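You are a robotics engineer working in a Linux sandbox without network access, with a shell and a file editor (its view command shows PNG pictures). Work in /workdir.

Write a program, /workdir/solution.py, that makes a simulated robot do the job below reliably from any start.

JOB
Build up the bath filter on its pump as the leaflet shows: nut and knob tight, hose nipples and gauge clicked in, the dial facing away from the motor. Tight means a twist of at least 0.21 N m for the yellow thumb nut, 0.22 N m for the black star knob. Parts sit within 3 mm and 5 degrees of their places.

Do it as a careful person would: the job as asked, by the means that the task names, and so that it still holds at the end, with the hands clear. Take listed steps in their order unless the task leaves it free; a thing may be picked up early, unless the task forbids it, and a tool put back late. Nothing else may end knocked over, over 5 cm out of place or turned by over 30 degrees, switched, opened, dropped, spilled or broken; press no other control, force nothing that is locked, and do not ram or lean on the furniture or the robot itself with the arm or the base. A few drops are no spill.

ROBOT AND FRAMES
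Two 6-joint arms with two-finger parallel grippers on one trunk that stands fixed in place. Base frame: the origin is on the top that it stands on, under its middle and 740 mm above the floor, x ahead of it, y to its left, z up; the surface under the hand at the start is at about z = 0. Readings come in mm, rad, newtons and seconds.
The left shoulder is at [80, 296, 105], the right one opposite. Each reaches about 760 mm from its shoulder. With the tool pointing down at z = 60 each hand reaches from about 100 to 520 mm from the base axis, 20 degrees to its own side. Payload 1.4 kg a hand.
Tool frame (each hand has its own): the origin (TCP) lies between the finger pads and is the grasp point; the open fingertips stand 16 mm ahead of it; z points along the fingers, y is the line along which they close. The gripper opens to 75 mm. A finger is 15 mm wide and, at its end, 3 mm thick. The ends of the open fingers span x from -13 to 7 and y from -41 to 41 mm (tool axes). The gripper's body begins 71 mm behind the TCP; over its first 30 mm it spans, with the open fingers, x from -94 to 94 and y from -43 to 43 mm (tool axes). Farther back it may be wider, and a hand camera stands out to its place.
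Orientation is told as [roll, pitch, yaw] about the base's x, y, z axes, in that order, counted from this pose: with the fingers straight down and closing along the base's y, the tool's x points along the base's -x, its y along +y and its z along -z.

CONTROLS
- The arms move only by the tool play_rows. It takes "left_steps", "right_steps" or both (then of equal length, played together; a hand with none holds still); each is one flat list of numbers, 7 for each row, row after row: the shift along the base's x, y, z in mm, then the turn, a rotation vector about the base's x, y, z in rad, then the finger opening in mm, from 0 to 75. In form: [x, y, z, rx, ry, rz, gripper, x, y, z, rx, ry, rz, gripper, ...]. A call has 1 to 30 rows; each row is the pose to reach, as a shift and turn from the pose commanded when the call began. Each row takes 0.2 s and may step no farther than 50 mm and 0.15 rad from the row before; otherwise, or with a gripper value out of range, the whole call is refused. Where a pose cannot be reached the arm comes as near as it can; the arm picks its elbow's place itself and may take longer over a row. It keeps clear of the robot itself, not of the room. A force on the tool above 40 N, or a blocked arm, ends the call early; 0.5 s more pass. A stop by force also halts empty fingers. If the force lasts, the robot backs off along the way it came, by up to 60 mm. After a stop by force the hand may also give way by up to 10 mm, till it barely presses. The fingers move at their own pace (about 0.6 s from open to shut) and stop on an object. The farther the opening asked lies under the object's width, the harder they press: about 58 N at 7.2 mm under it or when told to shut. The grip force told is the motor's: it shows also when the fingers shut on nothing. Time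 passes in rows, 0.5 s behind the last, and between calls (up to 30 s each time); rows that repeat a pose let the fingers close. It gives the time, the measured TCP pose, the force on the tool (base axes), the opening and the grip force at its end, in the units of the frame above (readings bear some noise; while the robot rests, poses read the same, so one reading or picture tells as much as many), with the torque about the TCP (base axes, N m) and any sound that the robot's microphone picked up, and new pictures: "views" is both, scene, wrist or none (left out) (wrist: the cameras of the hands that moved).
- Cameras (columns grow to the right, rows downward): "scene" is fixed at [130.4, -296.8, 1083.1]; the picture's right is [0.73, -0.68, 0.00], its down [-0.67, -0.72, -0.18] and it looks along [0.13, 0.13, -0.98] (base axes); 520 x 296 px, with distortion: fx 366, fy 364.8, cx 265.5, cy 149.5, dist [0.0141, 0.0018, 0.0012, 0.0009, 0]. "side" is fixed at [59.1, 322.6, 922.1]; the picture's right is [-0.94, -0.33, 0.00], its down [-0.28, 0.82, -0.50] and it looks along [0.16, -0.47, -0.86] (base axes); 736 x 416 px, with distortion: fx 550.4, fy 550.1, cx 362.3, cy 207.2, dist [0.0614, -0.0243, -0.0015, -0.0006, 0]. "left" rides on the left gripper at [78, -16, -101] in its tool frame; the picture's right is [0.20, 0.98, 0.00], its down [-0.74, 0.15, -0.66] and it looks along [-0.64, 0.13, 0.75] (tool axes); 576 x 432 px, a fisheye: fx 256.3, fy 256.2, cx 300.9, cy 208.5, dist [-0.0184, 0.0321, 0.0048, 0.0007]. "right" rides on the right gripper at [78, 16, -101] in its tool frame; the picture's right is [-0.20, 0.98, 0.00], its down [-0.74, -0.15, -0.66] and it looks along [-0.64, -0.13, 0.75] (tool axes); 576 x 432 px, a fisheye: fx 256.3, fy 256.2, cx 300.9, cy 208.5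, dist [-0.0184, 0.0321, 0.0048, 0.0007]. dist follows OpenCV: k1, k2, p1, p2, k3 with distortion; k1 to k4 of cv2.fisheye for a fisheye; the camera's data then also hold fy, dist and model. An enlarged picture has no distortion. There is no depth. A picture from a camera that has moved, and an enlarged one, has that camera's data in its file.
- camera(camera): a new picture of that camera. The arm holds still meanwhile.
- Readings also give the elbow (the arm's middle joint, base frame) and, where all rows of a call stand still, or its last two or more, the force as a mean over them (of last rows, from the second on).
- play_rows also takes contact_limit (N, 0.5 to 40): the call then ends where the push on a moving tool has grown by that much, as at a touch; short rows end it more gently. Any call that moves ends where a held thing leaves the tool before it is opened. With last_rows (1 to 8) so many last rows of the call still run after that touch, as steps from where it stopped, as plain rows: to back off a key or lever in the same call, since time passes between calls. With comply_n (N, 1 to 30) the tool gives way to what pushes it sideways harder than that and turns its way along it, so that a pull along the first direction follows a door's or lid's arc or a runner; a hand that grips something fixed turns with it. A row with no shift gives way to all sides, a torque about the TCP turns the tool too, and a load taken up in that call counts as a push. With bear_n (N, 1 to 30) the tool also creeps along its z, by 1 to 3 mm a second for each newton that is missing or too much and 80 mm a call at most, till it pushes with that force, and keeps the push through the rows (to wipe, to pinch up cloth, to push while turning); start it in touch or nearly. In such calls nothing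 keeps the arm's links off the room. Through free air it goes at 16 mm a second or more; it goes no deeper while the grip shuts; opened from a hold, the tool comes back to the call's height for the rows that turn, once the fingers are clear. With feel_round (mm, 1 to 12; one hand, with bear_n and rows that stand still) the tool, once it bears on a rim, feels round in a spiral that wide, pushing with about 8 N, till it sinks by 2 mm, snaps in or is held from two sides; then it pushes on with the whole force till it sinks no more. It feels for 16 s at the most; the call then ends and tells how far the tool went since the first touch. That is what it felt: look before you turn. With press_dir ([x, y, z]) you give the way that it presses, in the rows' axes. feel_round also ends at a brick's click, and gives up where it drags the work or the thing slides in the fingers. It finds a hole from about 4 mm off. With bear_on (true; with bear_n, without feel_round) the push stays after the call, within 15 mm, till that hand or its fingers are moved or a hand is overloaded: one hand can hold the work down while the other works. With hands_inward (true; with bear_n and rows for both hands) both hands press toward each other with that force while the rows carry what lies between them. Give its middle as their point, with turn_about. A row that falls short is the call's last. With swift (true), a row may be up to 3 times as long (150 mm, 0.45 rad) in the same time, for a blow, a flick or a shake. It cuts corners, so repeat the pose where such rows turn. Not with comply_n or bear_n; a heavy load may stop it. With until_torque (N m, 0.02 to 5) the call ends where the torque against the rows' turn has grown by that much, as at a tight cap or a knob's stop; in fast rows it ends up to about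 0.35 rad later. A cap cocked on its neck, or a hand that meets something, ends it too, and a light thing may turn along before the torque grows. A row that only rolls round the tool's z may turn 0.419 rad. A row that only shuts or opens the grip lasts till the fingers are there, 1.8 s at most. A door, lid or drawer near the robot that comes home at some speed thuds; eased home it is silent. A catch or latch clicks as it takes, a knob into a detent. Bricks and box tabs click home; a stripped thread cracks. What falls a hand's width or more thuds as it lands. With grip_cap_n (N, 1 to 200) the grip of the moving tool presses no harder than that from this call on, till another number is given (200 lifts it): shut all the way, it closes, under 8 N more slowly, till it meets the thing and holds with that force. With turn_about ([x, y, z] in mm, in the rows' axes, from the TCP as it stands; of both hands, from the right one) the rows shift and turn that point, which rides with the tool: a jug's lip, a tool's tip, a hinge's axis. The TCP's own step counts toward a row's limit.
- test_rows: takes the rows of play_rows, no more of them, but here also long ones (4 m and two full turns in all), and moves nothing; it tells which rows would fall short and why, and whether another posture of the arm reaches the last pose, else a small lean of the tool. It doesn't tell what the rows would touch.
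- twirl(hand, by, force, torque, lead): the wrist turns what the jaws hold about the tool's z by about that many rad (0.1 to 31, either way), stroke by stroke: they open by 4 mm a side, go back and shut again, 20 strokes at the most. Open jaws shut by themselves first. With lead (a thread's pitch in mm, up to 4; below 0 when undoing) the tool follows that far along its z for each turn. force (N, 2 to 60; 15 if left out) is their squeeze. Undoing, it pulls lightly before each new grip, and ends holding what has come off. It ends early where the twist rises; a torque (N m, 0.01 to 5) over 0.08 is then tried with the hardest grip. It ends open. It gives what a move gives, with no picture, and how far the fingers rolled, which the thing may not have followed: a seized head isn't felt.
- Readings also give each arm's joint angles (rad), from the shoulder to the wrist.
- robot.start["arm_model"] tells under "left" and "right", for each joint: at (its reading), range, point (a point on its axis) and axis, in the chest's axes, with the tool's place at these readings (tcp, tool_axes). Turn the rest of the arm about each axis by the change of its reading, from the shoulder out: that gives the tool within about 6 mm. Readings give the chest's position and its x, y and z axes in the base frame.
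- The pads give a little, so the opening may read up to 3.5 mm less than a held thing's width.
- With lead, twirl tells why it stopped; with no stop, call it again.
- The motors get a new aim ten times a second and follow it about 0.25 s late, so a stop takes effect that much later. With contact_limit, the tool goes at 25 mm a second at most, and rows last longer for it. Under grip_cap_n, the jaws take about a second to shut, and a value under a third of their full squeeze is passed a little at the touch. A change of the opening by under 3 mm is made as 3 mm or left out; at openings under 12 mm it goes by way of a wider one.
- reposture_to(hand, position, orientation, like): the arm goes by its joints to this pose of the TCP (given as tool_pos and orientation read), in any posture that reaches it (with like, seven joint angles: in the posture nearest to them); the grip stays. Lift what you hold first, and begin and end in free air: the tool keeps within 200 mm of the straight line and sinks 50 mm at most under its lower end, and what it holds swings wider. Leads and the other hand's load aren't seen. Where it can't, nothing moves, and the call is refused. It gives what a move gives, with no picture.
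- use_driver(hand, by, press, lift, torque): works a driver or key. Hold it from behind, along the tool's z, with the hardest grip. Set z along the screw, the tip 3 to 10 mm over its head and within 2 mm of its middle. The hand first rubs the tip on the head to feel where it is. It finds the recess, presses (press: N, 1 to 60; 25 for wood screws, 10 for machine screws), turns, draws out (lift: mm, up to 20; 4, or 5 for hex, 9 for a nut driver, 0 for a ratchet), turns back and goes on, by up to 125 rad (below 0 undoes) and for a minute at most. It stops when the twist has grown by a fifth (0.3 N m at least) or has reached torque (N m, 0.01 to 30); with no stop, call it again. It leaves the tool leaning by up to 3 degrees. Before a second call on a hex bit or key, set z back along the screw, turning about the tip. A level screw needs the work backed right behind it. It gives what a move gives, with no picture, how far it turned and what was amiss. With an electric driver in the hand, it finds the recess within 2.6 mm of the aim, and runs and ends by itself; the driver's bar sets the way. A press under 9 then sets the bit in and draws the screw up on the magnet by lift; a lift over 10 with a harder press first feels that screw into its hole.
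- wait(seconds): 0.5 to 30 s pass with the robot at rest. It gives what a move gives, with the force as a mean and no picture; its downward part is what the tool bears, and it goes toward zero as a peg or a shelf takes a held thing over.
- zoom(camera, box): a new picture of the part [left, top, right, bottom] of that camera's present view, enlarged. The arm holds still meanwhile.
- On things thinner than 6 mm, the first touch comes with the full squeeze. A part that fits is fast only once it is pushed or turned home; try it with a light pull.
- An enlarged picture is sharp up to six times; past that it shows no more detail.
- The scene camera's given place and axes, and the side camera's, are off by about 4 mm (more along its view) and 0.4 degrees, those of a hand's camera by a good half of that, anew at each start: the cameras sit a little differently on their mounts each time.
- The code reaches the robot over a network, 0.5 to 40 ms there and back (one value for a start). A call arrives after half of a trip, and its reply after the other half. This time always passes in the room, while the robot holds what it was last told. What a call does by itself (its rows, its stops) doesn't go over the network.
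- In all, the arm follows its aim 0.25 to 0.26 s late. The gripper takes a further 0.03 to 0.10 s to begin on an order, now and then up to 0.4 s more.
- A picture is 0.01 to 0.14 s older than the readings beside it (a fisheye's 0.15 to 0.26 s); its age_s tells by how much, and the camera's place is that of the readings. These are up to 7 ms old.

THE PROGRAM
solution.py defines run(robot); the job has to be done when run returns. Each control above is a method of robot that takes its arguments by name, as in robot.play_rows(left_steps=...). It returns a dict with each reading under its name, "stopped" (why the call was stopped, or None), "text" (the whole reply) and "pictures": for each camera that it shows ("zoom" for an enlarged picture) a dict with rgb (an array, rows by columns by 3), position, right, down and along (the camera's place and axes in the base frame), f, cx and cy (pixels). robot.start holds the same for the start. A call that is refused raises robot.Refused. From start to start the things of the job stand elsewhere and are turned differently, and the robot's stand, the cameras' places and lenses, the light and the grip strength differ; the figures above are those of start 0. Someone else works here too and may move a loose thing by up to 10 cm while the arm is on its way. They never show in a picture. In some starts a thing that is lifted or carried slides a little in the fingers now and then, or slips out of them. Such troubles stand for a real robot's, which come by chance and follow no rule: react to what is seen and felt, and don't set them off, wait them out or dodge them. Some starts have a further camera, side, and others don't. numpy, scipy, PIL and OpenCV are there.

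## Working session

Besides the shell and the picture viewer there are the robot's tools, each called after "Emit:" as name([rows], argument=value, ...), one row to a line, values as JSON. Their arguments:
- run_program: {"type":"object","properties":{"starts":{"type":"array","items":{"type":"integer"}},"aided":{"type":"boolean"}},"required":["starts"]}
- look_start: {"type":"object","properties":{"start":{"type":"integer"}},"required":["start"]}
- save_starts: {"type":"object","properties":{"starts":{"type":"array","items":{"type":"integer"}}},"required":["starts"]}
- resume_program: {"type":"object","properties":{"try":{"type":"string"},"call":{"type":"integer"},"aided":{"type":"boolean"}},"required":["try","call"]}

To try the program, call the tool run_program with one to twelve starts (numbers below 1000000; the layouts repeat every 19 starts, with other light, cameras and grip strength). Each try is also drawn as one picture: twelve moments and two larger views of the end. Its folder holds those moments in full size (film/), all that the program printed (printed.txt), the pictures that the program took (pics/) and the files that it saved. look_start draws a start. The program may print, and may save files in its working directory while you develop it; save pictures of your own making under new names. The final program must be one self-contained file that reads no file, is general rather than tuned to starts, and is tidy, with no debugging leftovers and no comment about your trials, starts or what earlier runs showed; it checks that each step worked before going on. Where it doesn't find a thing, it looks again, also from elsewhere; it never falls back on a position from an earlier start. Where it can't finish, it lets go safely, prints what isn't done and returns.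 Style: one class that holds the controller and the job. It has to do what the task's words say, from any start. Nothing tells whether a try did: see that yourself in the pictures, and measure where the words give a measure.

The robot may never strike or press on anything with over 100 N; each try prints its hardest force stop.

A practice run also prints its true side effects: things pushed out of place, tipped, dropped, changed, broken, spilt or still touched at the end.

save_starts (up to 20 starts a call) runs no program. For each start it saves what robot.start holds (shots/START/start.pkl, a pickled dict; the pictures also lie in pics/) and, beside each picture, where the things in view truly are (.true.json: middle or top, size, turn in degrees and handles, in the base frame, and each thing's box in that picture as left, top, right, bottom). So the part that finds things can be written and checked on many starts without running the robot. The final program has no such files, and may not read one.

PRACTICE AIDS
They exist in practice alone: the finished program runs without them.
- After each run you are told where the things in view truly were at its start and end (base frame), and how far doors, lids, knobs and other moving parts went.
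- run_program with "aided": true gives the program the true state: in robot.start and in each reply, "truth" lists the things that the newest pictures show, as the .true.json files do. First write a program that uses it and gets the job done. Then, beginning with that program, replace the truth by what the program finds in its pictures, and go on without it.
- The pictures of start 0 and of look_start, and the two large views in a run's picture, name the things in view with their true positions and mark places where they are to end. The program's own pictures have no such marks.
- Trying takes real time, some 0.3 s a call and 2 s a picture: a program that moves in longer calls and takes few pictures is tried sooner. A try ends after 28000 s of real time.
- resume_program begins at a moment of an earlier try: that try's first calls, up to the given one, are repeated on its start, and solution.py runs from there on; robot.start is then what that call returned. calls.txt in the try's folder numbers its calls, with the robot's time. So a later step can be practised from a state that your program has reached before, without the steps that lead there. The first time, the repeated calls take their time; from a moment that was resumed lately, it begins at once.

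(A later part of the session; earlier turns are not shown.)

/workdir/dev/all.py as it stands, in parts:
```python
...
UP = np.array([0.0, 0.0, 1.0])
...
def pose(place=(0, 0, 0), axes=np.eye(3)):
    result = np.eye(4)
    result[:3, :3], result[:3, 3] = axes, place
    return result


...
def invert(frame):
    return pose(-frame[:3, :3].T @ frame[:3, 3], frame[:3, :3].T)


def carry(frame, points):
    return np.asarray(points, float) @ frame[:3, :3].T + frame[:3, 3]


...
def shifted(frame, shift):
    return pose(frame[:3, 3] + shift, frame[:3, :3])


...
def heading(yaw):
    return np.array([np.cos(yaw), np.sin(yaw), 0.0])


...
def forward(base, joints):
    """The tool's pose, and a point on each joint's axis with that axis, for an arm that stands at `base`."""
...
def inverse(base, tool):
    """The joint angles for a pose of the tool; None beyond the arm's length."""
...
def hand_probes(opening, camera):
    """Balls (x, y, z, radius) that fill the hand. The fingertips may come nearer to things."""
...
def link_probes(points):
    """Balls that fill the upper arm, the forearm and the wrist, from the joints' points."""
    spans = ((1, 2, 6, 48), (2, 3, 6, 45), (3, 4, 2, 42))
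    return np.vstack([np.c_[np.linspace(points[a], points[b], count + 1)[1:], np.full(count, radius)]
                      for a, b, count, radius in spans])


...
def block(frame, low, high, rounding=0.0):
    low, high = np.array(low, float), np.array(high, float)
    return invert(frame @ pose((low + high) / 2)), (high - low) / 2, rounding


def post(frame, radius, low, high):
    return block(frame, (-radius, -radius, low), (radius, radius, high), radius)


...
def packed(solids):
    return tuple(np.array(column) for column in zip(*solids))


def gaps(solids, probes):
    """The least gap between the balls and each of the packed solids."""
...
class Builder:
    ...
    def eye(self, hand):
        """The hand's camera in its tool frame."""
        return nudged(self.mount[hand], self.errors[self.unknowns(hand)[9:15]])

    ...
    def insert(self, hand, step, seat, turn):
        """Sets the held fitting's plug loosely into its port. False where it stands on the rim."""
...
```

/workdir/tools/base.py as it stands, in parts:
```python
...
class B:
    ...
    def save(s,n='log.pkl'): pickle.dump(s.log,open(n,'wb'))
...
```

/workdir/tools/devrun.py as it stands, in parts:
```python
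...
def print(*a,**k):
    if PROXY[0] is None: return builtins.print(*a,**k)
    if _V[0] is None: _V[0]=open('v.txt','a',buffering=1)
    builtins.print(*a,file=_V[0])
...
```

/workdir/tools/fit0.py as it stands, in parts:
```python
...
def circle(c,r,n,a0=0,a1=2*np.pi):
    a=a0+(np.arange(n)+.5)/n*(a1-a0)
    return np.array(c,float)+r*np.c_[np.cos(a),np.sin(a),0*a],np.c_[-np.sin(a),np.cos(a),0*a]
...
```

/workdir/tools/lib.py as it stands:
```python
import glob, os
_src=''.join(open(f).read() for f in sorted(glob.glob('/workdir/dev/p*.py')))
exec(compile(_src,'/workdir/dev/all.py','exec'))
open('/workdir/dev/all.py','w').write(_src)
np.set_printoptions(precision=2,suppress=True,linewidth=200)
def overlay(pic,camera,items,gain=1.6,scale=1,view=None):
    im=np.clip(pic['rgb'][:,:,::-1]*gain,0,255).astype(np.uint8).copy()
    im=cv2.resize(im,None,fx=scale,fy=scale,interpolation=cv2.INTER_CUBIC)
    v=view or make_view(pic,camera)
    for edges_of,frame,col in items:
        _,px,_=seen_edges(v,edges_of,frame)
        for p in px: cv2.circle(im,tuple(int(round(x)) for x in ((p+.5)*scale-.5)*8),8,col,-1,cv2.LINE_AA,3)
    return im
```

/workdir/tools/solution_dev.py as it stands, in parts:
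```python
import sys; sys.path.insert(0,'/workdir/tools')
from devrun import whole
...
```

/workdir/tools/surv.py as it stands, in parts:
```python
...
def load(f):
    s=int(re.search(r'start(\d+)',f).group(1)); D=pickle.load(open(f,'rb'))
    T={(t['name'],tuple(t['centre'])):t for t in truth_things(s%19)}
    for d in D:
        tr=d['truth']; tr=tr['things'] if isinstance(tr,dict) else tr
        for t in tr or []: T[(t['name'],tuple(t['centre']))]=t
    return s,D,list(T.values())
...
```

```bash
cd /workdir; export OMP_NUM_THREADS=1 OPENBLAS_NUM_THREADS=1; cat > /tmp/body2.py <<'E'
import sys,pickle; sys.path.insert(0,'/workdir/tools')
from lib import *
import matplotlib
E
python3 /tmp/body2.py 2>&1 | tail -1; cat > /tmp/body2.py <<'E'
import sys,pickle; sys.path.insert(0,'/workdir/tools')
from lib import *
D,foot,mount=pickle.load(open('/workdir/tools/body.pkl','rb'))
ims=[]
for near in ('foot','trunk'):
  for zz in (0,60,120):
    im=np.full((400,400,3),255,np.uint8)
    for h,T,op,k,s in D:
        isf=np.hypot(*(T[:2,3]-foot[h][:2]))<np.hypot(*T[:2,3])
        if isf!=(near=='foot') or k!='edge': continue
        c=foot[h] if isf else np.zeros(3)
        # the axis as seen in the tool frame, where it crosses the plane tool z = -zz
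        Ti=invert(T); p=carry(Ti,c); d=Ti[:3,:3]@UP; q=p+d*(-zz-p[2])/d[2]
        sg=1 if h=='left' else -1
        col={30:(255,0,0),58:(0,160,0),75:(0,0,255)}[int(op)]
        cv2.circle(im,(int(200+q[0]*.8),int(200-sg*q[1]*.8)),2,col,-1)
    for r in (50,100,150,200): cv2.circle(im,(200,200),int(r*.8),(200,200,200),1)
    cv2.putText(im,f'{near} {zz}',(5,15),0,.5,(0,0,0)); ims.append(im)
cv2.imwrite('/workdir/view/m.png',np.vstack([np.hstack(ims[:3]),np.hstack(ims[3:])]))
E
python3 /tmp/body2.py
```

```text
ModuleNotFoundError: No module named 'matplotlib'
```

View /workdir/view/m.png

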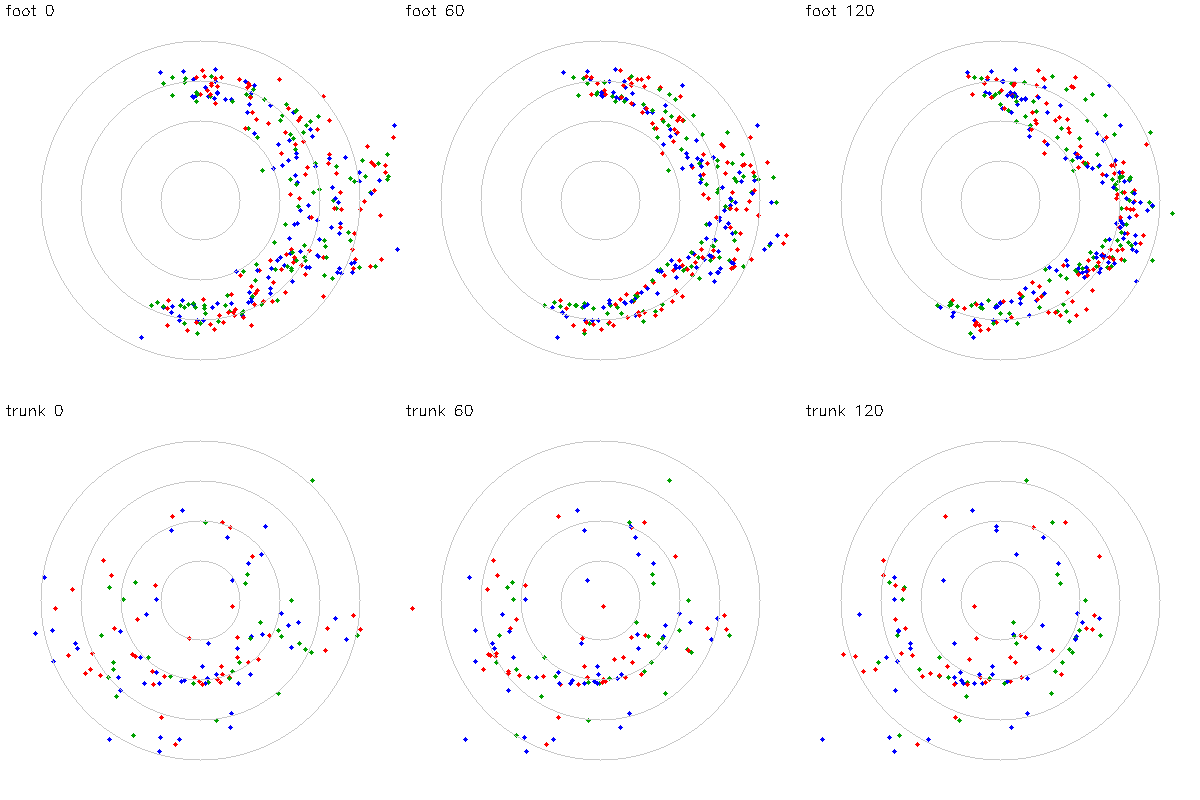

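```bash
cd /workdir; export OMP_NUM_THREADS=1 OPENBLAS_NUM_THREADS=1; cat > /tmp/body3.py <<'E'
import sys,pickle; sys.path.insert(0,'/workdir/tools')
from lib import *
from scipy.optimize import least_squares
D,foot,mount=pickle.load(open('/workdir/tools/body.pkl','rb'))
F=[];TR=[]
for h,T,op,k,s in D:
    isf=np.hypot(*(T[:2,3]-foot[h][:2]))<np.hypot(*T[:2,3])
    j=inverse(pose(foot[h]),T); tool,points,_=forward(pose(foot[h]),j)
    pr=hand_probes(op,mount[h][:3,3]); pr[:,3]=np.maximum(pr[:,3],0); balls=np.c_[carry(T,pr[:,:3]),pr[:,3]]; links=link_probes(points)
    (F if isf else TR).append(dict(h=h,T=T,k=k,j=j,balls=balls,links=links,points=points,op=op,pr=pr))
def run(S,f,x0,name):
    e=np.array([s['k']=='edge' for s in S])
    def res(x):
        d=np.array([f(s,x) for s in S]); return np.where(e,d,np.minimum(d,0))
    r=least_squares(res,x0,loss='soft_l1',f_scale=4,diff_step=1e-3,max_nfev=25)
    d=np.array([f(s,r.x) for s in S])
    print(name,r.x,'\n  edge',np.percentile(d[e],[0,2,10,50,90,98,100]),'free',np.percentile(d[~e],[0,2,10]))
    return d,e
def ball(s,x):
    c=foot[s['h']]+x[0]*heading(s['j'][0])+x[1]*UP
    return (np.linalg.norm(s['balls'][:,:3]-c,axis=1)-s['balls'][:,3]).min()-x[2]
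run(F,ball,[20,80,90],'ball')
def two(s,x):
    c=foot[s['h']]+x[3]*heading(s['j'][0])+x[4]*UP
    return min(ball(s,x),(np.linalg.norm(s['balls'][:,:3]-c,axis=1)-s['balls'][:,3]).min()-x[5])
run(F,two,[20,105,80,10,30,80],'two')
def plate(s,x):
    g=gaps(packed([block(pose(foot[s['h']]),(-x[3],-x[4],-9),(x[3],x[4],x[5]))]),s['balls'])[0]
    return min(ball(s,x),g-x[6])
run(F,plate,[20,105,80,37,102,10,15],'plate')
def trunk(s,x):
    b=np.vstack([s['balls'],s['links'][3:]])
    return gaps(packed([post(pose((x[2],0,0)),x[0],0,1000),post(pose((x[2],0,0)),x[1],0,x[3])]),b).min()
d,e=run(TR,trunk,[35,54,1,80],'trunk')
for s,dd in zip(TR,d):
    if s['k']=='edge' and dd>14 or dd<-20: print(s['k'],s['h'],s['T'][:3,3],s['j'],round(dd))
E
python3 /tmp/body3.py
```

```text
ball [126.3  118.13   6.76] 
  edge [-13.46 -10.66  -8.35   1.87  14.26  22.06  25.  ] free [-15.08 -10.    -5.72]
two [ 21.93 104.3   48.07 116.55  79.83   8.76] 
  edge [-10.44  -7.61  -4.48   0.34   7.93  15.81  26.05] free [-7.3  -4.45 -1.61]
plate [ 24.38 108.26  48.44  65.55 130.86  71.57 -19.55] 
  edge [-12.76 -10.63  -6.79   0.22  14.16  20.69  25.48] free [-8.17 -5.63  0.02]
trunk [ 3.58 57.04 -2.91 84.35] 
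  edge [-31.03 -23.88 -13.04   0.09  32.9   76.41 104.75] free [-22.96 -19.83   0.18]
edge left [ 26.04 110.38  78.16] [-1.78 -0.18  2.16  1.1   0.01  0.16] 22
edge right [125.3  -86.49  19.32] [ 1.39  0.51  1.81  1.29  0.11 -0.2 ] 15
edge left [73.73 50.48 19.05] [-1.66  0.05  2.21  0.98 -0.46 -1.77] -22
edge right [  90.89 -132.35   59.95] [ 1.41 -0.35  2.36  0.99 -0.03 -0.19] 41
edge left [  87.95 -137.77   19.58] [-1.53  0.69  1.3   1.02  0.14  0.81] 29
edge right [74.01 88.28 33.52] [ 1.73  0.63  1.42  1.19  0.21 -1.15] -31
edge left [-26.84 125.63  37.73] [-2.02 -0.26  2.39  0.83 -0.05 -0.26] 16
edge right [  13.   -113.47   40.1 ] [ 1.94 -0.23  2.36  0.97 -0.09 -1.11] 20
edge left [85.69 42.12 36.68] [-1.7   0.04  2.17  1.   -0.61 -1.68] -20
edge right [ 81.08 -99.33  40.24] [ 1.46 -0.4   2.48  0.71 -0.05 -0.13] 16
edge left [ 93.09 134.48  20.26] [-1.04 -0.8   2.8   0.65  0.51  0.74] 73
edge left [147.18 107.93  57.35] [-1.16 -0.58  2.55  0.63 -0.04 -0.07] 74
edge left [132.24 -45.44  29.84] [-1.48  0.07  2.22  0.32 -0.39 -0.57] -25
edge right [  48.89 -100.99   78.42] [ 1.64 -0.18  2.16  1.07 -0.01 -0.06] 16
edge left [ 47.54 146.49  53.05] [-1.49 -0.37  2.4   1.07 -0.05 -0.85] 36
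edge right [  60.18 -137.87   47.22] [ 1.59 -0.37  2.42  1.18  0.27  1.87] 44
edge right [106.82 160.77  46.68] [ 1.3   0.88  0.93  1.45 -0.73 -1.75] 93
edge left [143.2  118.98  45.61] [-1.13 -0.4   2.46  0.75  0.06  0.17] 74
edge right [ 65.5  136.91  23.53] [ 1.46  0.53  1.57  0.79 -0.48 -1.05] 43
edge right [   7.92 -135.63   64.66] [ 2.12 -0.94  2.68  0.76  0.37  0.45] 66
free right [  5.5   37.16 260.  ] [ 1.91 -0.05  1.44  1.16  0.53  0.65] -21
free left [  2.04 -93.02  60.  ] [-1.7   0.28  1.78  0.65  0.09  0.2 ] -23
edge left [ 80.4  124.23  32.63] [-1.46 -0.41  2.5   0.79 -0.05 -0.17] 32
edge left [ 11.29 -33.47 263.16] [-1.76  0.05  1.25  1.32 -0.14 -0.24] -28
edge right [ 158.94 -111.22   45.35] [ 1.06 -0.61  2.63  0.53 -0.07 -0.1 ] 105
edge left [  94.37 -148.63   22.74] [-1.36  0.68  1.35  1.03  0.63  1.42] 77
edge right [ 90.23 150.56  44.31] [ 1.42  0.65  1.28  1.07 -0.47 -1.28] 60
```

```bash
cd /workdir; export OMP_NUM_THREADS=1 OPENBLAS_NUM_THREADS=1; cat > /tmp/body4.py <<'E'
import sys,pickle; sys.path.insert(0,'/workdir/tools')
from lib import *
from scipy.optimize import least_squares
D,foot,mount=pickle.load(open('/workdir/tools/body.pkl','rb'))
D=[d for d in D if np.hypot(*(d[1][:2,3]-foot[d[0]][:2]))<np.hypot(*d[1][:2,3])]
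e=np.array([d[3]=='edge' for d in D]); sg=np.array([1 if d[0]=='left' else -1 for d in D]); op=np.array([d[2] for d in D])
T=np.array([shifted(d[1],-foot[d[0]]) for d in D]); J=np.array([inverse(np.eye(4),t) for t in T]); P=np.array([forward(np.eye(4),j)[1] for j in J])
out=np.c_[np.cos(J[:,0]),np.sin(J[:,0]),0*J[:,0]]; side=np.cross(UP,out)
def W(p): return np.einsum('nij,nkj->nki',T[:,:3,:3],p)+T[:,None,:3,3]
def seg(pts,a,b):
    d=b-a; t=np.clip(np.einsum('nki,ni->nk',pts-a[:,None],d)/((d*d).sum(1)[:,None]+1e-9),0,1)
    return np.linalg.norm(pts-a[:,None]-t[...,None]*d[:,None],axis=2)
N=len(D); one=np.ones(N)
def hand(x):
    pts=np.stack([np.c_[x[0]*one,x[1]*sg,x[2]*one],np.c_[x[4]*one,x[5]*one,x[6]*one],np.c_[x[4]*one,-x[5]*one,x[6]*one],np.c_[x[8]*one,x[9]+op/2*x[12],x[10]*one],np.c_[x[8]*one,-x[9]-op/2*x[12],x[10]*one]],1)
    return W(pts),np.array([x[3],x[7],x[7],x[11],x[11]])
def model(x):
    pts,r=hand(x)
    c=x[13]*out+x[14]*UP
    d1=seg(pts,c-x[15]*side,c+x[15]*side)-r
    d2=seg(pts,P[:,1],P[:,2])-r-x[16]
    d3=seg(pts,0*out,0*out+50*UP)-r-x[17]
    return np.stack([d1,d2,d3],1)
def res(x):
    d=model(x).min((1,2)); return np.where(e,d,np.minimum(d,0))
rng=np.random.default_rng(0); best=None
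x0=np.array([78,-16,-101,70, -30,50,-90,80, 0,0,0,60,1, 20,105,10, 0,0.])
for k in range(14):
    s=x0+rng.normal(0,1,18)*np.array([15]*12+[.2]+[5,15,10,10,10])*(k>0)
    r=least_squares(res,s,loss='soft_l1',f_scale=3,max_nfev=60)
    if best is None or r.cost<best.cost: best=r
m=model(best.x); d=m.min((1,2)); print(best.x,best.cost); print(np.percentile(d[e],[0,2,10,50,90,98,100]),np.percentile(d[~e],[0,2,10]))
print(np.bincount(m.reshape(N,-1).argmin(1)[e],minlength=15).reshape(3,5))
E
python3 /tmp/body4.py
```

```text
[  81.82  -18.06 -119.47   13.37    0.23   52.92  -54.65    9.54   12.79  -77.7   -19.28   12.67    3.18  105.55   85.37   86.96   52.09  -33.7 ] 1910.4410695933202
[-10.15  -8.22  -5.15   0.3    6.07  10.81  19.58] [-8.19 -5.44 -1.  ]
[[ 12  26  41  31  22]
 [106  38  25   0   2]
 [  0   0   0   0   0]]
```

```bash
cd /workdir; export OMP_NUM_THREADS=1 OPENBLAS_NUM_THREADS=1; cat > /tmp/body5.py <<'E'
import sys,pickle; sys.path.insert(0,'/workdir/tools')
from lib import *
D,foot,mount=pickle.load(open('/workdir/tools/body.pkl','rb'))
D=[d for d in D if np.hypot(*(d[1][:2,3]-foot[d[0]][:2]))<np.hypot(*d[1][:2,3])]
ims=[np.full((420,420,3),255,np.uint8) for _ in range(6)]
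for h,T,op,k,s in D:
    T=shifted(T,-foot[h]); j=inverse(np.eye(4),T); P=forward(np.eye(4),j)[1]; o=heading(j[0])
    col=(0,0,255) if k=='edge' else (0,170,0)
    cam=carry(T,mount[h][:3,3])
    for im,(u,v) in zip(ims,[(j[1]*200+300,(j[2]-1.8)*300),(P[4]@o*1.3,P[4][2]),(np.hypot(*T[:2,3])*1.5,T[2,3]*3),(np.hypot(*cam[:2])*1.4,cam[2]*1.4),(j[5]*90+210,np.hypot(*T[:2,3])*1.5),(j[3]*120+210,(j[2]-1.8)*300)]):
        cv2.circle(im,(int(u),int(420-v)),2,col,-1)
for im,t in zip(ims,['j1,j2','wrist r,z','tcp r,z','cam r,z','roll,tcp r','j3,j2']): cv2.putText(im,t,(5,15),0,.5,(0,0,0)); cv2.rectangle(im,(0,0),(419,419),(0,0,0))
cv2.imwrite('/workdir/view/m.png',np.vstack([np.hstack(ims[:3]),np.hstack(ims[3:])]))
E
python3 /tmp/body5.py
```

```text
(no output)
```

View /workdir/view/m.png

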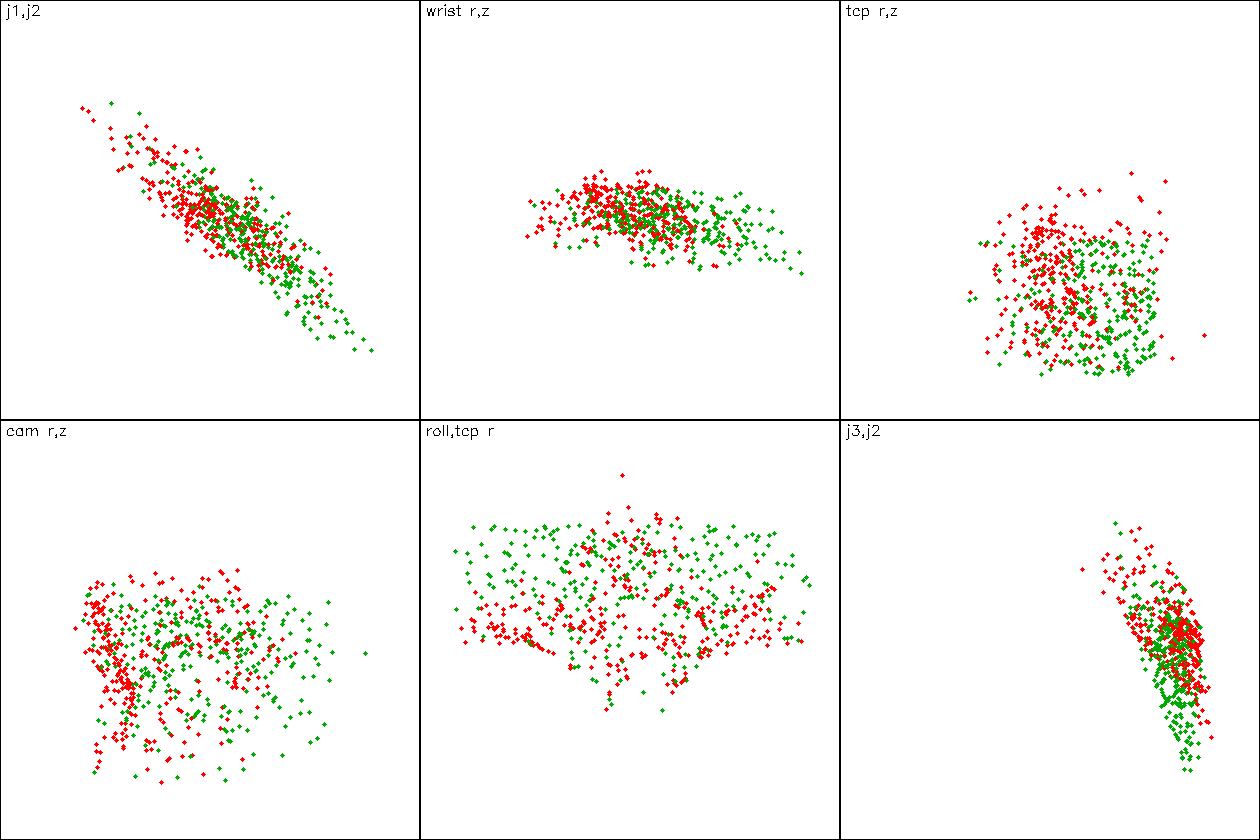

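```bash
cd /workdir; export OMP_NUM_THREADS=1 OPENBLAS_NUM_THREADS=1; cat > /tmp/body6.py <<'E'
import sys,pickle; sys.path.insert(0,'/workdir/tools')
from lib import *
from scipy.optimize import least_squares
D,foot,mount=pickle.load(open('/workdir/tools/body.pkl','rb'))
D=[d for d in D if np.hypot(*(d[1][:2,3]-foot[d[0]][:2]))<np.hypot(*d[1][:2,3])]
e=np.array([d[3]=='edge' for d in D]); sg=np.array([1 if d[0]=='left' else -1 for d in D]); op=np.array([d[2] for d in D])
T=np.array([shifted(d[1],-foot[d[0]]) for d in D]); J=np.array([inverse(np.eye(4),t) for t in T]); P=np.array([forward(np.eye(4),j)[1] for j in J])
out=np.c_[np.cos(J[:,0]),np.sin(J[:,0]),0*J[:,0]]; side=np.cross(UP,out)
def W(p): return np.einsum('nij,nkj->nki',T[:,:3,:3],p)+T[:,None,:3,3]
def seg(pts,a,b):
    d=b-a; t=np.clip(np.einsum('nki,ni->nk',pts-a[:,None],d)/((d*d).sum(1)[:,None]+1e-9),0,1)
    return np.linalg.norm(pts-a[:,None]-t[...,None]*d[:,None],axis=2)
N=len(D); one=np.ones(N)
def model(x):
    pts=W(np.stack([np.c_[x[0]*one,x[1]*sg,x[2]*one],np.c_[x[4]*one,x[5]*one,x[6]*one],np.c_[x[4]*one,-x[5]*one,x[6]*one],np.c_[x[8]*one,x[9]*one,x[10]*one],np.c_[x[8]*one,-x[9]*one,x[10]*one]],1))
    r=np.array([x[3],x[7],x[7],x[11],x[11]])
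    d1=seg(pts,P[:,1],P[:,2])-r-48
    d3=seg(pts,0*out,0*out+x[12]*UP)-r-x[13]
    return np.stack([d1,d3],1)
def res(x):
    d=model(x).min((1,2)); return np.where(e,d,np.minimum(d,0))
rng=np.random.default_rng(0); R=[]
x0=np.array([78,-16,-101,20, -30,50,-90,30, 0,30,-20,30,80,50.])
for k in range(40):
    s=x0+rng.normal(0,1,14)*np.array([8]*4+[25]*8+[15,10])*(k>0)
    R.append(least_squares(res,s,loss='soft_l1',f_scale=3,max_nfev=40))
for best in sorted(R,key=lambda r:r.cost)[:3]:
    m=model(best.x); d=m.min((1,2)); print(best.x,best.cost); print(np.percentile(d[e],[0,2,10,50,90,98,100]),np.percentile(d[~e],[0,2,10]))
    print(np.bincount(m.reshape(N,-1).argmin(1)[e],minlength=10).reshape(2,5))
E
python3 /tmp/body6.py; cp shots/3/pics/*side.png /tmp/side.png 2>/dev/null; ls shots/*/pics/*side.png | head -3
```

```text
[  80.39  -16.86 -115.49   18.93   53.6   107.33  -66.87  -22.81  -16.49  130.93  -34.66  -18.33   37.02   57.09] 4065.577243734994
[-24.39 -12.46  -6.07   0.37  12.67  25.54  45.73] [-23.7  -13.43  -0.92]
[[148  31  35  24  23]
 [  2  11   6  11  12]]
[  81.2   -17.45 -116.98   18.3   -25.67   47.64  -78.93   30.33   50.45  117.47   26.43   24.17   -0.      5.64] 4162.709188905603
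[-22.6  -10.78  -7.     0.22  13.15  26.49  46.11] [-16.11 -11.64   0.12]
[[141  50  44  14  16]
 [  0   0   0  18  20]]
[  80.95  -17.54 -116.99   18.46  -25.08   41.13  -75.36   35.39   59.64  125.94   29.42   28.06  166.77   -9.74] 4241.41500605615
[-22.4  -10.14  -6.74   0.3   13.8   26.49  46.05] [-15.16  -9.89  -0.09]
[[142  54  50  14  12]
 [  0   0   0  14  17]]
shots/0/pics/000_side.png
shots/1/pics/000_side.png
shots/10/pics/000_side.png
```

```bash
cd /workdir; export OMP_NUM_THREADS=1 OPENBLAS_NUM_THREADS=1; cat > /tmp/body7.py <<'E'
import sys,pickle; sys.path.insert(0,'/workdir/tools')
from lib import *
D,foot,mount=pickle.load(open('/workdir/tools/body.pkl','rb'))
D=[d for d in D if np.hypot(*(d[1][:2,3]-foot[d[0]][:2]))<np.hypot(*d[1][:2,3])]
ims=[np.full((420,420,3),255,np.uint8) for _ in range(6)]
for h,T,op,k,s in D:
    T=shifted(T,-foot[h]); j=inverse(np.eye(4),T); P=forward(np.eye(4),j)[1]; o=heading(j[0])
    cam=carry(T,mount[h][:3,3]+(3,0,-15)); d=P[2]-P[1]; t=np.clip((cam-P[1])@d/(d@d),0,1)
    if np.linalg.norm(cam-P[1]-t*d)<78: continue
    col=(0,0,255) if k=='edge' else (0,170,0)
    q=carry(invert(T),P[1]); q0=carry(invert(T),UP*40)
    for im,(u,v) in zip(ims,[(210+q[0],210+q[1]),(210+q[1],330+q[2]*1.5),(210+np.hypot(q[0],q[1])-100,330+q[2]*1.5),(210+T[0,3],210+T[1,3]),(j[5]*90+210,np.linalg.norm(q-(0,0,-60))*1.5),(j[4]*120+210,np.linalg.norm(q-(0,0,-60))*1.5)]):
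        cv2.circle(im,(int(u),int(420-v)),2,col,-1)
for im,t in zip(ims,['sh x,y','sh y,z','sh r,z','tcp xy','roll,d','yaw,d']): cv2.putText(im,t,(5,15),0,.5,(0,0,0)); cv2.rectangle(im,(0,0),(419,419),(0,0,0))
cv2.imwrite('/workdir/view/m.png',np.vstack([np.hstack(ims[:3]),np.hstack(ims[3:])]))
print(np.histogram([d[4] for d in D if d[3]=='edge'],range(0,121,5))[0])
E
python3 /tmp/body7.py; python3 - <<'E'
from PIL import Image
a=Image.open('/workdir/start0/pics/000_side.png').convert('RGB'); b=Image.open('/workdir/shots/10/pics/000_side.png').convert('RGB')
w=Image.new('RGB',(736*2,416)); w.paste(a,(0,0)); w.paste(b.resize((736,416)),(736,0)); w.save('/workdir/view/m2.png')
E
```

```text
[ 5 22 26 23 29 19 18 24 18 19 18 11 16 10 13  8  8  6  5  0  2  2  1  0]
```

View /workdir/view/m.png

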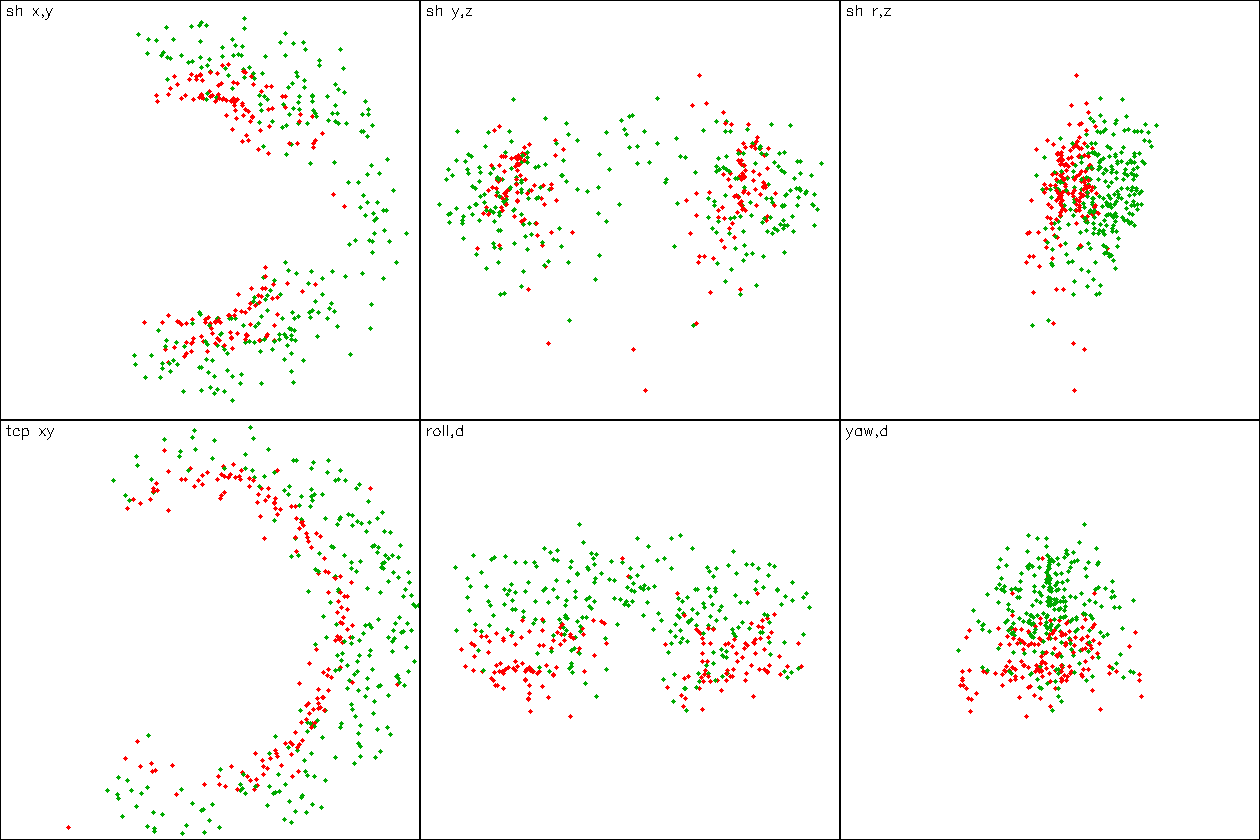

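```bash
cd /workdir; export OMP_NUM_THREADS=1 OPENBLAS_NUM_THREADS=1; cat > /tmp/body8.py <<'E'
import sys,pickle; sys.path.insert(0,'/workdir/tools')
from lib import *
from scipy.optimize import least_squares
D,foot,mount=pickle.load(open('/workdir/tools/body.pkl','rb'))
e=np.array([d[3]=='edge' for d in D]); N=len(D)
T=np.array([d[1] for d in D]); Ft=np.array([foot[d[0]] for d in D]); J=np.array([inverse(pose(f),t) for f,t in zip(Ft,T)]); P=np.array([forward(pose(f),j)[1] for f,j in zip(Ft,J)])
def seg(pts,a,b):
    d=b-a; t=np.clip(np.einsum('nki,ni->nk',pts-a[:,None],d)/((d*d).sum(1)[:,None]+1e-9),0,1)
    return np.linalg.norm(pts-a[:,None]-t[...,None]*d[:,None],axis=2)
for mode in ('asked',75):
    pr=np.array([hand_probes(d[2] if mode=='asked' else 75,mount[d[0]][:3,3]) for d in D])
    pts=np.einsum('nij,nkj->nki',T[:,:3,:3],pr[...,:3])+T[:,None,:3,3]; rad=pr[...,3]
    L=np.array([link_probes(p)[3:] for p in P]); pts=np.concatenate([pts,L[...,:3]],1); rad=np.concatenate([rad,L[...,3]],1)
    n=pr.shape[1]; grp=np.r_[np.where(pr[0,:,2]>-60,0,np.where(np.arange(n)<n-8,1,2)),np.full(L.shape[1],3)]
    def model(x):
        r=rad+np.r_[x[0],x[1],0,x[2]][grp]; z=0*Ft
        d1=(seg(pts,P[:,1],P[:,2])-r)[:,:n].min(1)-x[3]
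        d2=np.minimum(*[(seg(pts,z+f,z+f+x[4]*UP)-r).min(1)-x[5] for f in foot.values()])
        d3=(seg(pts,z,z+900*UP)-r).min(1)-x[6]
        d4=(seg(pts,z,z+x[7]*UP)-r).min(1)-x[8]
        return np.c_[d1,d2,d3,d4]
    def res(x):
        d=model(x).min(1); return np.where(e,d,np.minimum(d,0))
    b=least_squares(res,[15,10,0,48,40,70,20,50,50.],loss='soft_l1',f_scale=3,max_nfev=25,diff_step=1e-3,x_scale=10)
    m=model(b.x); d=m.min(1); print(mode,b.x,b.cost,np.bincount(m.argmin(1)[e])); print(np.percentile(d[e],[0,2,10,50,90,98,100]),np.percentile(d[~e],[0,2,10]))
for k in np.argsort(-d*e)[:14]: print(D[k][0],T[k,:3,3],J[k],m[k],D[k][2],D[k][4])
E
python3 /tmp/body8.py
```

```text
asked [  11.03 -813.53   35.67   36.07  151.91   42.09  -61.08   52.95   43.49] 2828.1925997327567 [  9 348   3  62]
[-34.44 -13.18  -2.92  -0.02   4.76  16.8   43.01] [-34.53  -0.76  -0.71]
75 [ 14.08 -20.61 -29.52  45.7   42.51  69.97   0.46  69.8   33.92] 8074.850579371598 [237  83  15  87]
[-23.06 -13.94  -7.37   0.24  19.5   28.43  38.33] [-27.24  -9.42  -0.42]
right [ 220.63 -158.46   27.88] [ 0.91 -0.57  2.69  0.46  0.37  0.53] [ 51.64  38.33 181.11 147.65] 30.0 18.0
right [  69.   -454.64   52.2 ] [-2.02  0.08  2.25  1.23 -0.31  0.6 ] [ 36.84  33.21 315.14 342.53] 30.0 81.0
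left [118.59 433.41  62.92] [ 1.44 -0.13  2.26  1.21  0.11 -0.51] [ 37.55  32.36 271.75 315.57] 58.0 58.0
left [124.02 427.36  46.79] [ 1.38  0.13  2.19  1.26  0.15 -0.32] [ 42.21  31.71 330.61 355.18] 58.0 48.0
right [  89.69 -146.54   37.32] [ 1.57 -0.29  2.42  1.   -0.   -0.76] [30.64 33.85 63.79 32.92] 75.0 40.0
left [ 14.66 479.78  17.35] [ 1.29 -0.23  2.57  0.85 -0.32  1.42] [ 48.5   29.54 245.91 299.64] 30.0 6.0
right [  81.84 -436.13   37.94] [-1.65 -0.09  2.33  1.11 -0.09  0.39] [ 36.95  29.38 283.97 322.61] 58.0 20.0
left [ 91.05 459.25  33.89] [ 1.92 -0.13  2.44  1.03  0.3  -0.98] [ 29.47  29.23 273.98 315.94] 75.0 25.0
left [ 99.99 443.53  54.95] [ 1.63 -0.17  2.32  1.16  0.13 -0.66] [ 28.44  31.05 264.34 310.85] 58.0 31.0
left [ 83.43 465.06  19.06] [ 1.45 -0.34  2.51  0.98  0.28  1.6 ] [ 33.6   28.41 218.46 281.67] 58.0 14.0
right [ 65.5  136.91  23.53] [ 1.46  0.53  1.57  0.79 -0.48 -1.05] [232.03  28.34  77.71  44.39] 58.0 21.0
left [ 73.92 463.69  28.12] [ 1.74 -0.31  2.48  0.98  0.   -1.2 ] [ 29.99  27.99 230.84 288.69] 30.0 40.0
left [ 18.93 458.47  24.77] [ 1.63 -0.37  2.52  0.99  0.08  1.47] [ 29.01  26.49 215.46 278.78] 75.0 23.0
right [ 90.23 150.56  44.31] [ 1.42  0.65  1.28  1.07 -0.47 -1.28] [215.64  26.49  90.11  74.48] 30.0 100.0
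```

```bash
cd /workdir; export OMP_NUM_THREADS=1 OPENBLAS_NUM_THREADS=1; cat > /tmp/body9.py <<'E'
exec(open('/tmp/body8.py').read().split('for mode')[0])
pr=np.array([hand_probes(d[2],mount[d[0]][:3,3]) for d in D])
pts=np.einsum('nij,nkj->nki',T[:,:3,:3],pr[...,:3])+T[:,None,:3,3]; rad=pr[...,3]
L=np.array([link_probes(p)[3:] for p in P]); pts=np.concatenate([pts,L[...,:3]],1); rad=np.concatenate([rad,L[...,3]],1)
n=pr.shape[1]; i=np.arange(n)
grp=np.r_[np.where(pr[0,:,2]>-15,0,np.where(pr[0,:,2]>-60,1,np.where(i<n-10,2,np.where(i<n-8,3,4)))),[5]*3,[6]*6,[7]*2]
z=0*Ft
def G(d): return np.stack([(d-rad)[:,grp==g].min(1) for g in range(8)],1)
def model(x):
    mg=np.r_[x[0:4],0,-500,x[4],x[5]]
    d2=np.minimum(*[G(seg(pts,z+f,z+f+x[6]*UP)) for f in foot.values()])-mg-x[7]
    d1=(G(seg(pts,P[:,1],P[:,2]))-mg-x[8])+np.r_[0,0,0,0,0,999,999,999]
    d3=G(seg(pts,z,z+900*UP))-mg-x[9]
    d4=G(seg(pts,z,z+x[10]*UP))-mg-x[11]
    return np.stack([d1,d2,d3,d4],1)
def res(x):
    d=model(x).min((1,2)); return np.where(e,d,np.minimum(d,0))
b=least_squares(res,[11,11,-5,-5,20,20,152,42,36,5,53,43.],loss='soft_l1',f_scale=3,max_nfev=30,diff_step=1e-3,x_scale=10)
m=model(b.x); d=m.min((1,2)); print(b.x,b.cost); print(np.bincount(m.reshape(N,-1).argmin(1)[e],minlength=32).reshape(4,8)); print(np.percentile(d[e],[0,2,10,50,90,98,100]),np.percentile(d[~e],[0,2,10]))
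for k in np.argsort(-d*e)[:12]: print(D[k][0],T[k,:3,3],J[k],m[k].min(1),m[k].argmin(1),D[k][2],D[k][4])
for k in np.argsort(d)[:8]: print(D[k][3],D[k][0],T[k,:3,3],J[k],m[k].min(1),m[k].argmin(1),D[k][2],D[k][4])
for t,o in (([-73.5, 71.0, 235.1],[-0.002, -0.559, -2.07]),([-56.0, 33.8, 330.9],[0.012, -0.677, -2.101])):
    tt=pose(t,Rotation.from_euler('xyz',o).as_matrix()@np.diag([-1.,1,-1])); p=hand_probes(75,mount['left'][:3,3]); q=carry(tt,p[:,:3]); dd=np.hypot(*q[:,:2].T)-p[:,3]; print(dd.min(),p[dd.argmin()],q[dd.argmin()])
E
python3 /tmp/body9.py
```

```text
[ 10.33  26.64   6.71 -10.32  -2.11 -61.05 172.54  47.46  46.32  -9.8   60.21  31.71] 9070.807155847386
[[  0 161   2   0 126   0   0   0]
 [  0   6   0   0   9   0  15   0]
 [  0   8   0   1   5   0   5   0]
 [  0  75   0   0   9   0   0   0]]
[-24.08 -20.1  -11.5    0.82  17.13  28.44  52.8 ] [-22.33 -12.24  -0.82]
left [ 14.66 479.78  17.35] [ 1.29 -0.23  2.57  0.85 -0.32  1.42] [ 55.21  52.8  268.   336.91] [1 6 6 6] 30.0 6.0
left [124.02 427.36  46.79] [ 1.38  0.13  2.19  1.26  0.15 -0.32] [ 41.59  56.24 364.9  378.02] [4 1 6 1] 58.0 48.0
right [  69.   -454.64   52.2 ] [-2.02  0.08  2.25  1.23 -0.31  0.6 ] [ 41.3   59.43 338.21 376.03] [1 1 6 1] 30.0 81.0
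left [ 73.92 463.69  28.12] [ 1.74 -0.31  2.48  0.98  0.   -1.2 ] [ 38.54  53.66 252.6  326.37] [1 1 6 6] 30.0 40.0
right [ 107.76 -455.04   23.8 ] [-1.62 -0.34  2.53  0.97 -0.08  1.35] [ 37.07  50.87 245.14 318.81] [1 1 6 6] 30.0 22.0
right [ 148.2  -441.39   27.77] [-1.36 -0.38  2.54  0.99 -0.08  1.52] [ 34.21  49.   234.8  309.84] [1 1 6 6] 30.0 35.0
right [  81.84 -436.13   37.94] [-1.65 -0.09  2.33  1.11 -0.09  0.39] [ 30.28  46.41 306.63 362.9 ] [1 1 6 1] 58.0 20.0
left [  94.37 -148.63   22.74] [-1.36  0.68  1.35  1.03  0.63  1.42] [207.74  29.23  90.2   84.62] [3 1 6 1] 30.0 18.0
left [ 83.43 465.06  19.06] [ 1.45 -0.34  2.51  0.98  0.28  1.6 ] [ 28.47  42.68 243.52 318.05] [1 1 6 6] 58.0 14.0
left [145.88 392.54  47.39] [ 1.1   0.11  2.23  1.27  0.14 -0.27] [ 28.39  41.55 355.75 362.46] [4 1 6 1] 75.0 57.0
left [118.59 433.41  62.92] [ 1.44 -0.13  2.26  1.21  0.11 -0.51] [ 28.    46.3  297.43 367.26] [1 1 6 6] 58.0 58.0
right [106.82 160.77  46.68] [ 1.3   0.88  0.93  1.45 -0.73 -1.75] [179.95  26.86 105.59 109.2 ] [3 1 6 1] 30.0 109.0
edge left [110.64 413.73  71.64] [ 0.98 -0.57  2.42  1.23  0.1   1.07] [-24.08  -8.67 201.51 279.79] [1 1 6 6] 75.0 53.0
edge left [161.99 382.22  60.53] [ 0.56 -0.57  2.46  1.27  0.17  1.75] [-23.79  -7.23 224.55 265.33] [1 1 6 1] 75.0 12.0
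edge right [ 173.94 -342.33   58.07] [-0.95 -0.3   2.44  1.22 -0.23  0.8 ] [-23.51  -6.21 255.53 301.71] [1 1 6 1] 75.0 12.0
edge right [ 163.26 -417.26   32.21] [-0.53 -1.09  2.84  0.74  0.43  0.5 ] [ -1.13 -22.64 198.12 212.49] [4 6 6 6] 58.0 25.0
edge left [ 18.02 419.99  58.16] [ 1.97 -0.59  2.48  1.14 -0.17 -0.97] [-22.55  -4.14 207.22 279.78] [1 1 6 6] 75.0 14.0
free right [ 179.64 -428.94   21.52] [-0.7  -0.94  2.86  0.55  0.18  0.22] [  5.72 -22.33 176.27 211.96] [4 6 6 6] 75.0 0
free right [ 165.55 -314.87   49.73] [-0.36 -0.54  2.51  1.14  0.02  0.63] [-22.    -3.89 241.41 233.99] [1 1 6 4] 58.0 0
edge right [ 178.22 -262.51   63.49] [ 0.96 -0.32  2.45  1.24  0.27 -0.85] [-21.92  -6.9  186.03 145.61] [1 1 1 1] 75.0 16.0
39.96094486463415 [-62.3  60.5 -52.   -2. ] [-32.41  19.77 312.12]
7.582145914095343 [-42.5  60.5 -52.   -2. ] [ -4.4    3.44 398.62]
```

```bash
cd /workdir; export OMP_NUM_THREADS=1 OPENBLAS_NUM_THREADS=1; cat > /tmp/body10.py <<'E'
exec(open('/tmp/body8.py').read().split('for mode')[0])
z=0*Ft; sg=np.array([1 if d[0]=='left' else -1 for d in D]); one=np.ones(N)
def W(p): return np.einsum('nij,nkj->nki',T[:,:3,:3],p)+T[:,None,:3,3]
def box(pts,c,h):
    q=np.abs(pts-c)-h; return np.linalg.norm(np.maximum(q,0),axis=2)+np.minimum(q.max(2),0)
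def model(x):
    loc=[np.c_[81*one,-17*sg,-116*one]]+[np.c_[x[k]*one,s*x[k+1]*one,x[k+2]*one] for k in (1,5) for s in (1,-1)]
    pts=W(np.stack(loc,1)); r=np.array([x[0],x[4],x[4],x[8],x[8]])
    d1=seg(pts,P[:,1],P[:,2])-48
    d2=np.minimum(*[seg(pts,z+f,z+f+x[9]*UP) for f in foot.values()])-x[10]
    d3=np.minimum(*[box(pts,f,np.array([37,102,10])) for f in foot.values()])-x[11]
    d4=seg(pts,z,z+900*UP)-x[12]
    d5=seg(pts,z,z+x[13]*UP)-x[14]
    return np.stack([d1,d2,d3,d4,d5],1)-r
def res(x):
    d=model(x).min((1,2)); return np.where(e,d,np.minimum(d,0))
rng=np.random.default_rng(1); x0=np.array([18, -25,45,-78,30, 0,40,0,30, 50,50,10,25,50,45.])
R=[least_squares(res,x0+rng.normal(0,10,15)*(k>0),loss='soft_l1',f_scale=3,max_nfev=40,x_scale=10) for k in range(25)]
for b in sorted(R,key=lambda r:r.cost)[:2][::-1]:
    m=model(b.x); d=m.min((1,2)); print(b.x,b.cost); print(np.bincount(m.reshape(N,-1).argmin(1)[e],minlength=25).reshape(5,5)); print(np.percentile(d[e],[0,2,10,50,90,98,100]),np.percentile(d[~e],[0,2,10]))
for k in np.argsort(-d*e)[:10]: print(D[k][0],T[k,:3,3],J[k],m[k].min(1),m[k].argmin(1),D[k][2],D[k][4])
E
python3 /tmp/body10.py
```

```text
[  18.41  -30.95   15.5   -63.43   53.99    1.49   52.05   48.95  -27.2  2160.36   40.52   33.27   -8.52   41.97   58.42] 4526.778086866125
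[[133  39  35   0   0]
 [  1   0   0   0   0]
 [  3  12  18  41  38]
 [  5   2   3   0   0]
 [ 11  43  33   1   4]]
[-32.44 -12.57  -6.99   0.4    8.94  17.81  23.97] [-31.41  -7.62   0.52]
[ 18.42 -31.18  16.62 -63.77  53.07   2.33  54.49  49.5  -29.35 465.85  40.58  34.32  -8.52  42.28  58.61] 4524.0131509238345
[[133  38  34   0   0]
 [  1   0   0   0   0]
 [  4  12  18  42  38]
 [  5   2   3   0   0]
 [ 11  43  33   1   4]]
[-32.34 -13.03  -7.1    0.39   8.83  17.74  24.92] [-30.25  -7.29   0.5 ]
right [ 16.99 -49.96 153.68] [ 1.82 -0.57  2.24  0.75  0.18  0.2 ] [ 68.32  69.12 124.55  24.92  54.69] [0 0 0 1 3] 30.0 14.0
right [113.25  10.56  33.79] [1.3  0.25 1.9  0.97 0.05 1.2 ] [178.9  187.93 107.67  21.06  30.08] [2 1 1 0 0] 58.0 60.0
left [ 26.04 110.38  78.16] [-1.78 -0.18  2.16  1.1   0.01  0.16] [30.34 44.25 80.65 40.43 20.61] [0 0 4 1 1] 58.0 69.0
right [  48.89 -100.99   78.42] [ 1.64 -0.18  2.16  1.07 -0.01 -0.06] [34.38 48.57 92.98 38.82 20.43] [0 0 1 1 1] 75.0 70.0
left [77.56  3.92 63.37] [-1.32  0.4   1.66  1.27  0.17 -0.73] [151.32 175.46 108.16  21.38  20.04] [0 2 2 0 4] 30.0 97.0
right [  52.9  -145.5    35.41] [ 1.73 -0.61  2.6   0.88  0.29  0.8 ] [26.83 53.7  18.93 94.06 40.99] [2 2 2 1 1] 75.0 64.0
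right [ 104.01 -459.06   39.04] [-1.73 -0.36  2.5   1.1  -0.67 -1.72] [ 25.29  51.15  18.68 406.19 343.87] [1 1 1 1 1] 75.0 36.0
right [ 57.92 -52.14  63.95] [ 1.25  0.01  2.13  1.07 -0.24  1.3 ] [111.34 138.64  78.91  23.41  17.79] [2 2 2 0 3] 58.0 15.0
right [159.48 -90.66  22.74] [ 1.45  0.33  2.01  1.12  0.28 -0.69] [ 95.22 146.05  61.23  82.37  17.78] [0 0 3 1 1] 30.0 18.0
right [103.14  20.2  161.05] [1.52 0.06 1.61 1.22 0.38 0.97] [180.64 173.68 155.33  17.68 103.69] [2 1 3 0 1] 30.0 42.0
```

```bash
cd /workdir/runs/024_start0; grep -v "^pump\|^parts" v.txt | grep -n -A6 "checkpoint.*carbon" | cut -c1-140; python3 - <<'E'
import cv2,numpy as np
ims=[]
for n in (132,141,152,162):
    im=cv2.imread(f'plan{n}.jpg'); c=(int(200/1.5),int(900/1.5)); ims.append(cv2.resize(np.clip(im[c[1]-90:c[1]+90,c[0]-60:c[0]+140]*1.6,0,255).astype(np.uint8),None,fx=1.9,fy=1.9))
cv2.imwrite('/workdir/view/m.png',np.hstack(ims))
E
```

```text
59:== checkpoint 115 t=161.5 carbon disc
60-PLAN carbon disc [ 96.52 -34.83] right lean -15 cost 13.6 via [  70. -120.] (6.3s)
61-   [121] fit40 see_loose disc step [-0.31 14.06 -0.09] [ 0.04 -0.   -0.03] sup 0.06 n 207 sur 1.2
62-!! carbon disc: the disc is not where it was
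63-  [132] t=184 recover -> None
64-!! carbon disc: the carbon disc is not to be seen
65-  [188] t=271 recover -> None
```

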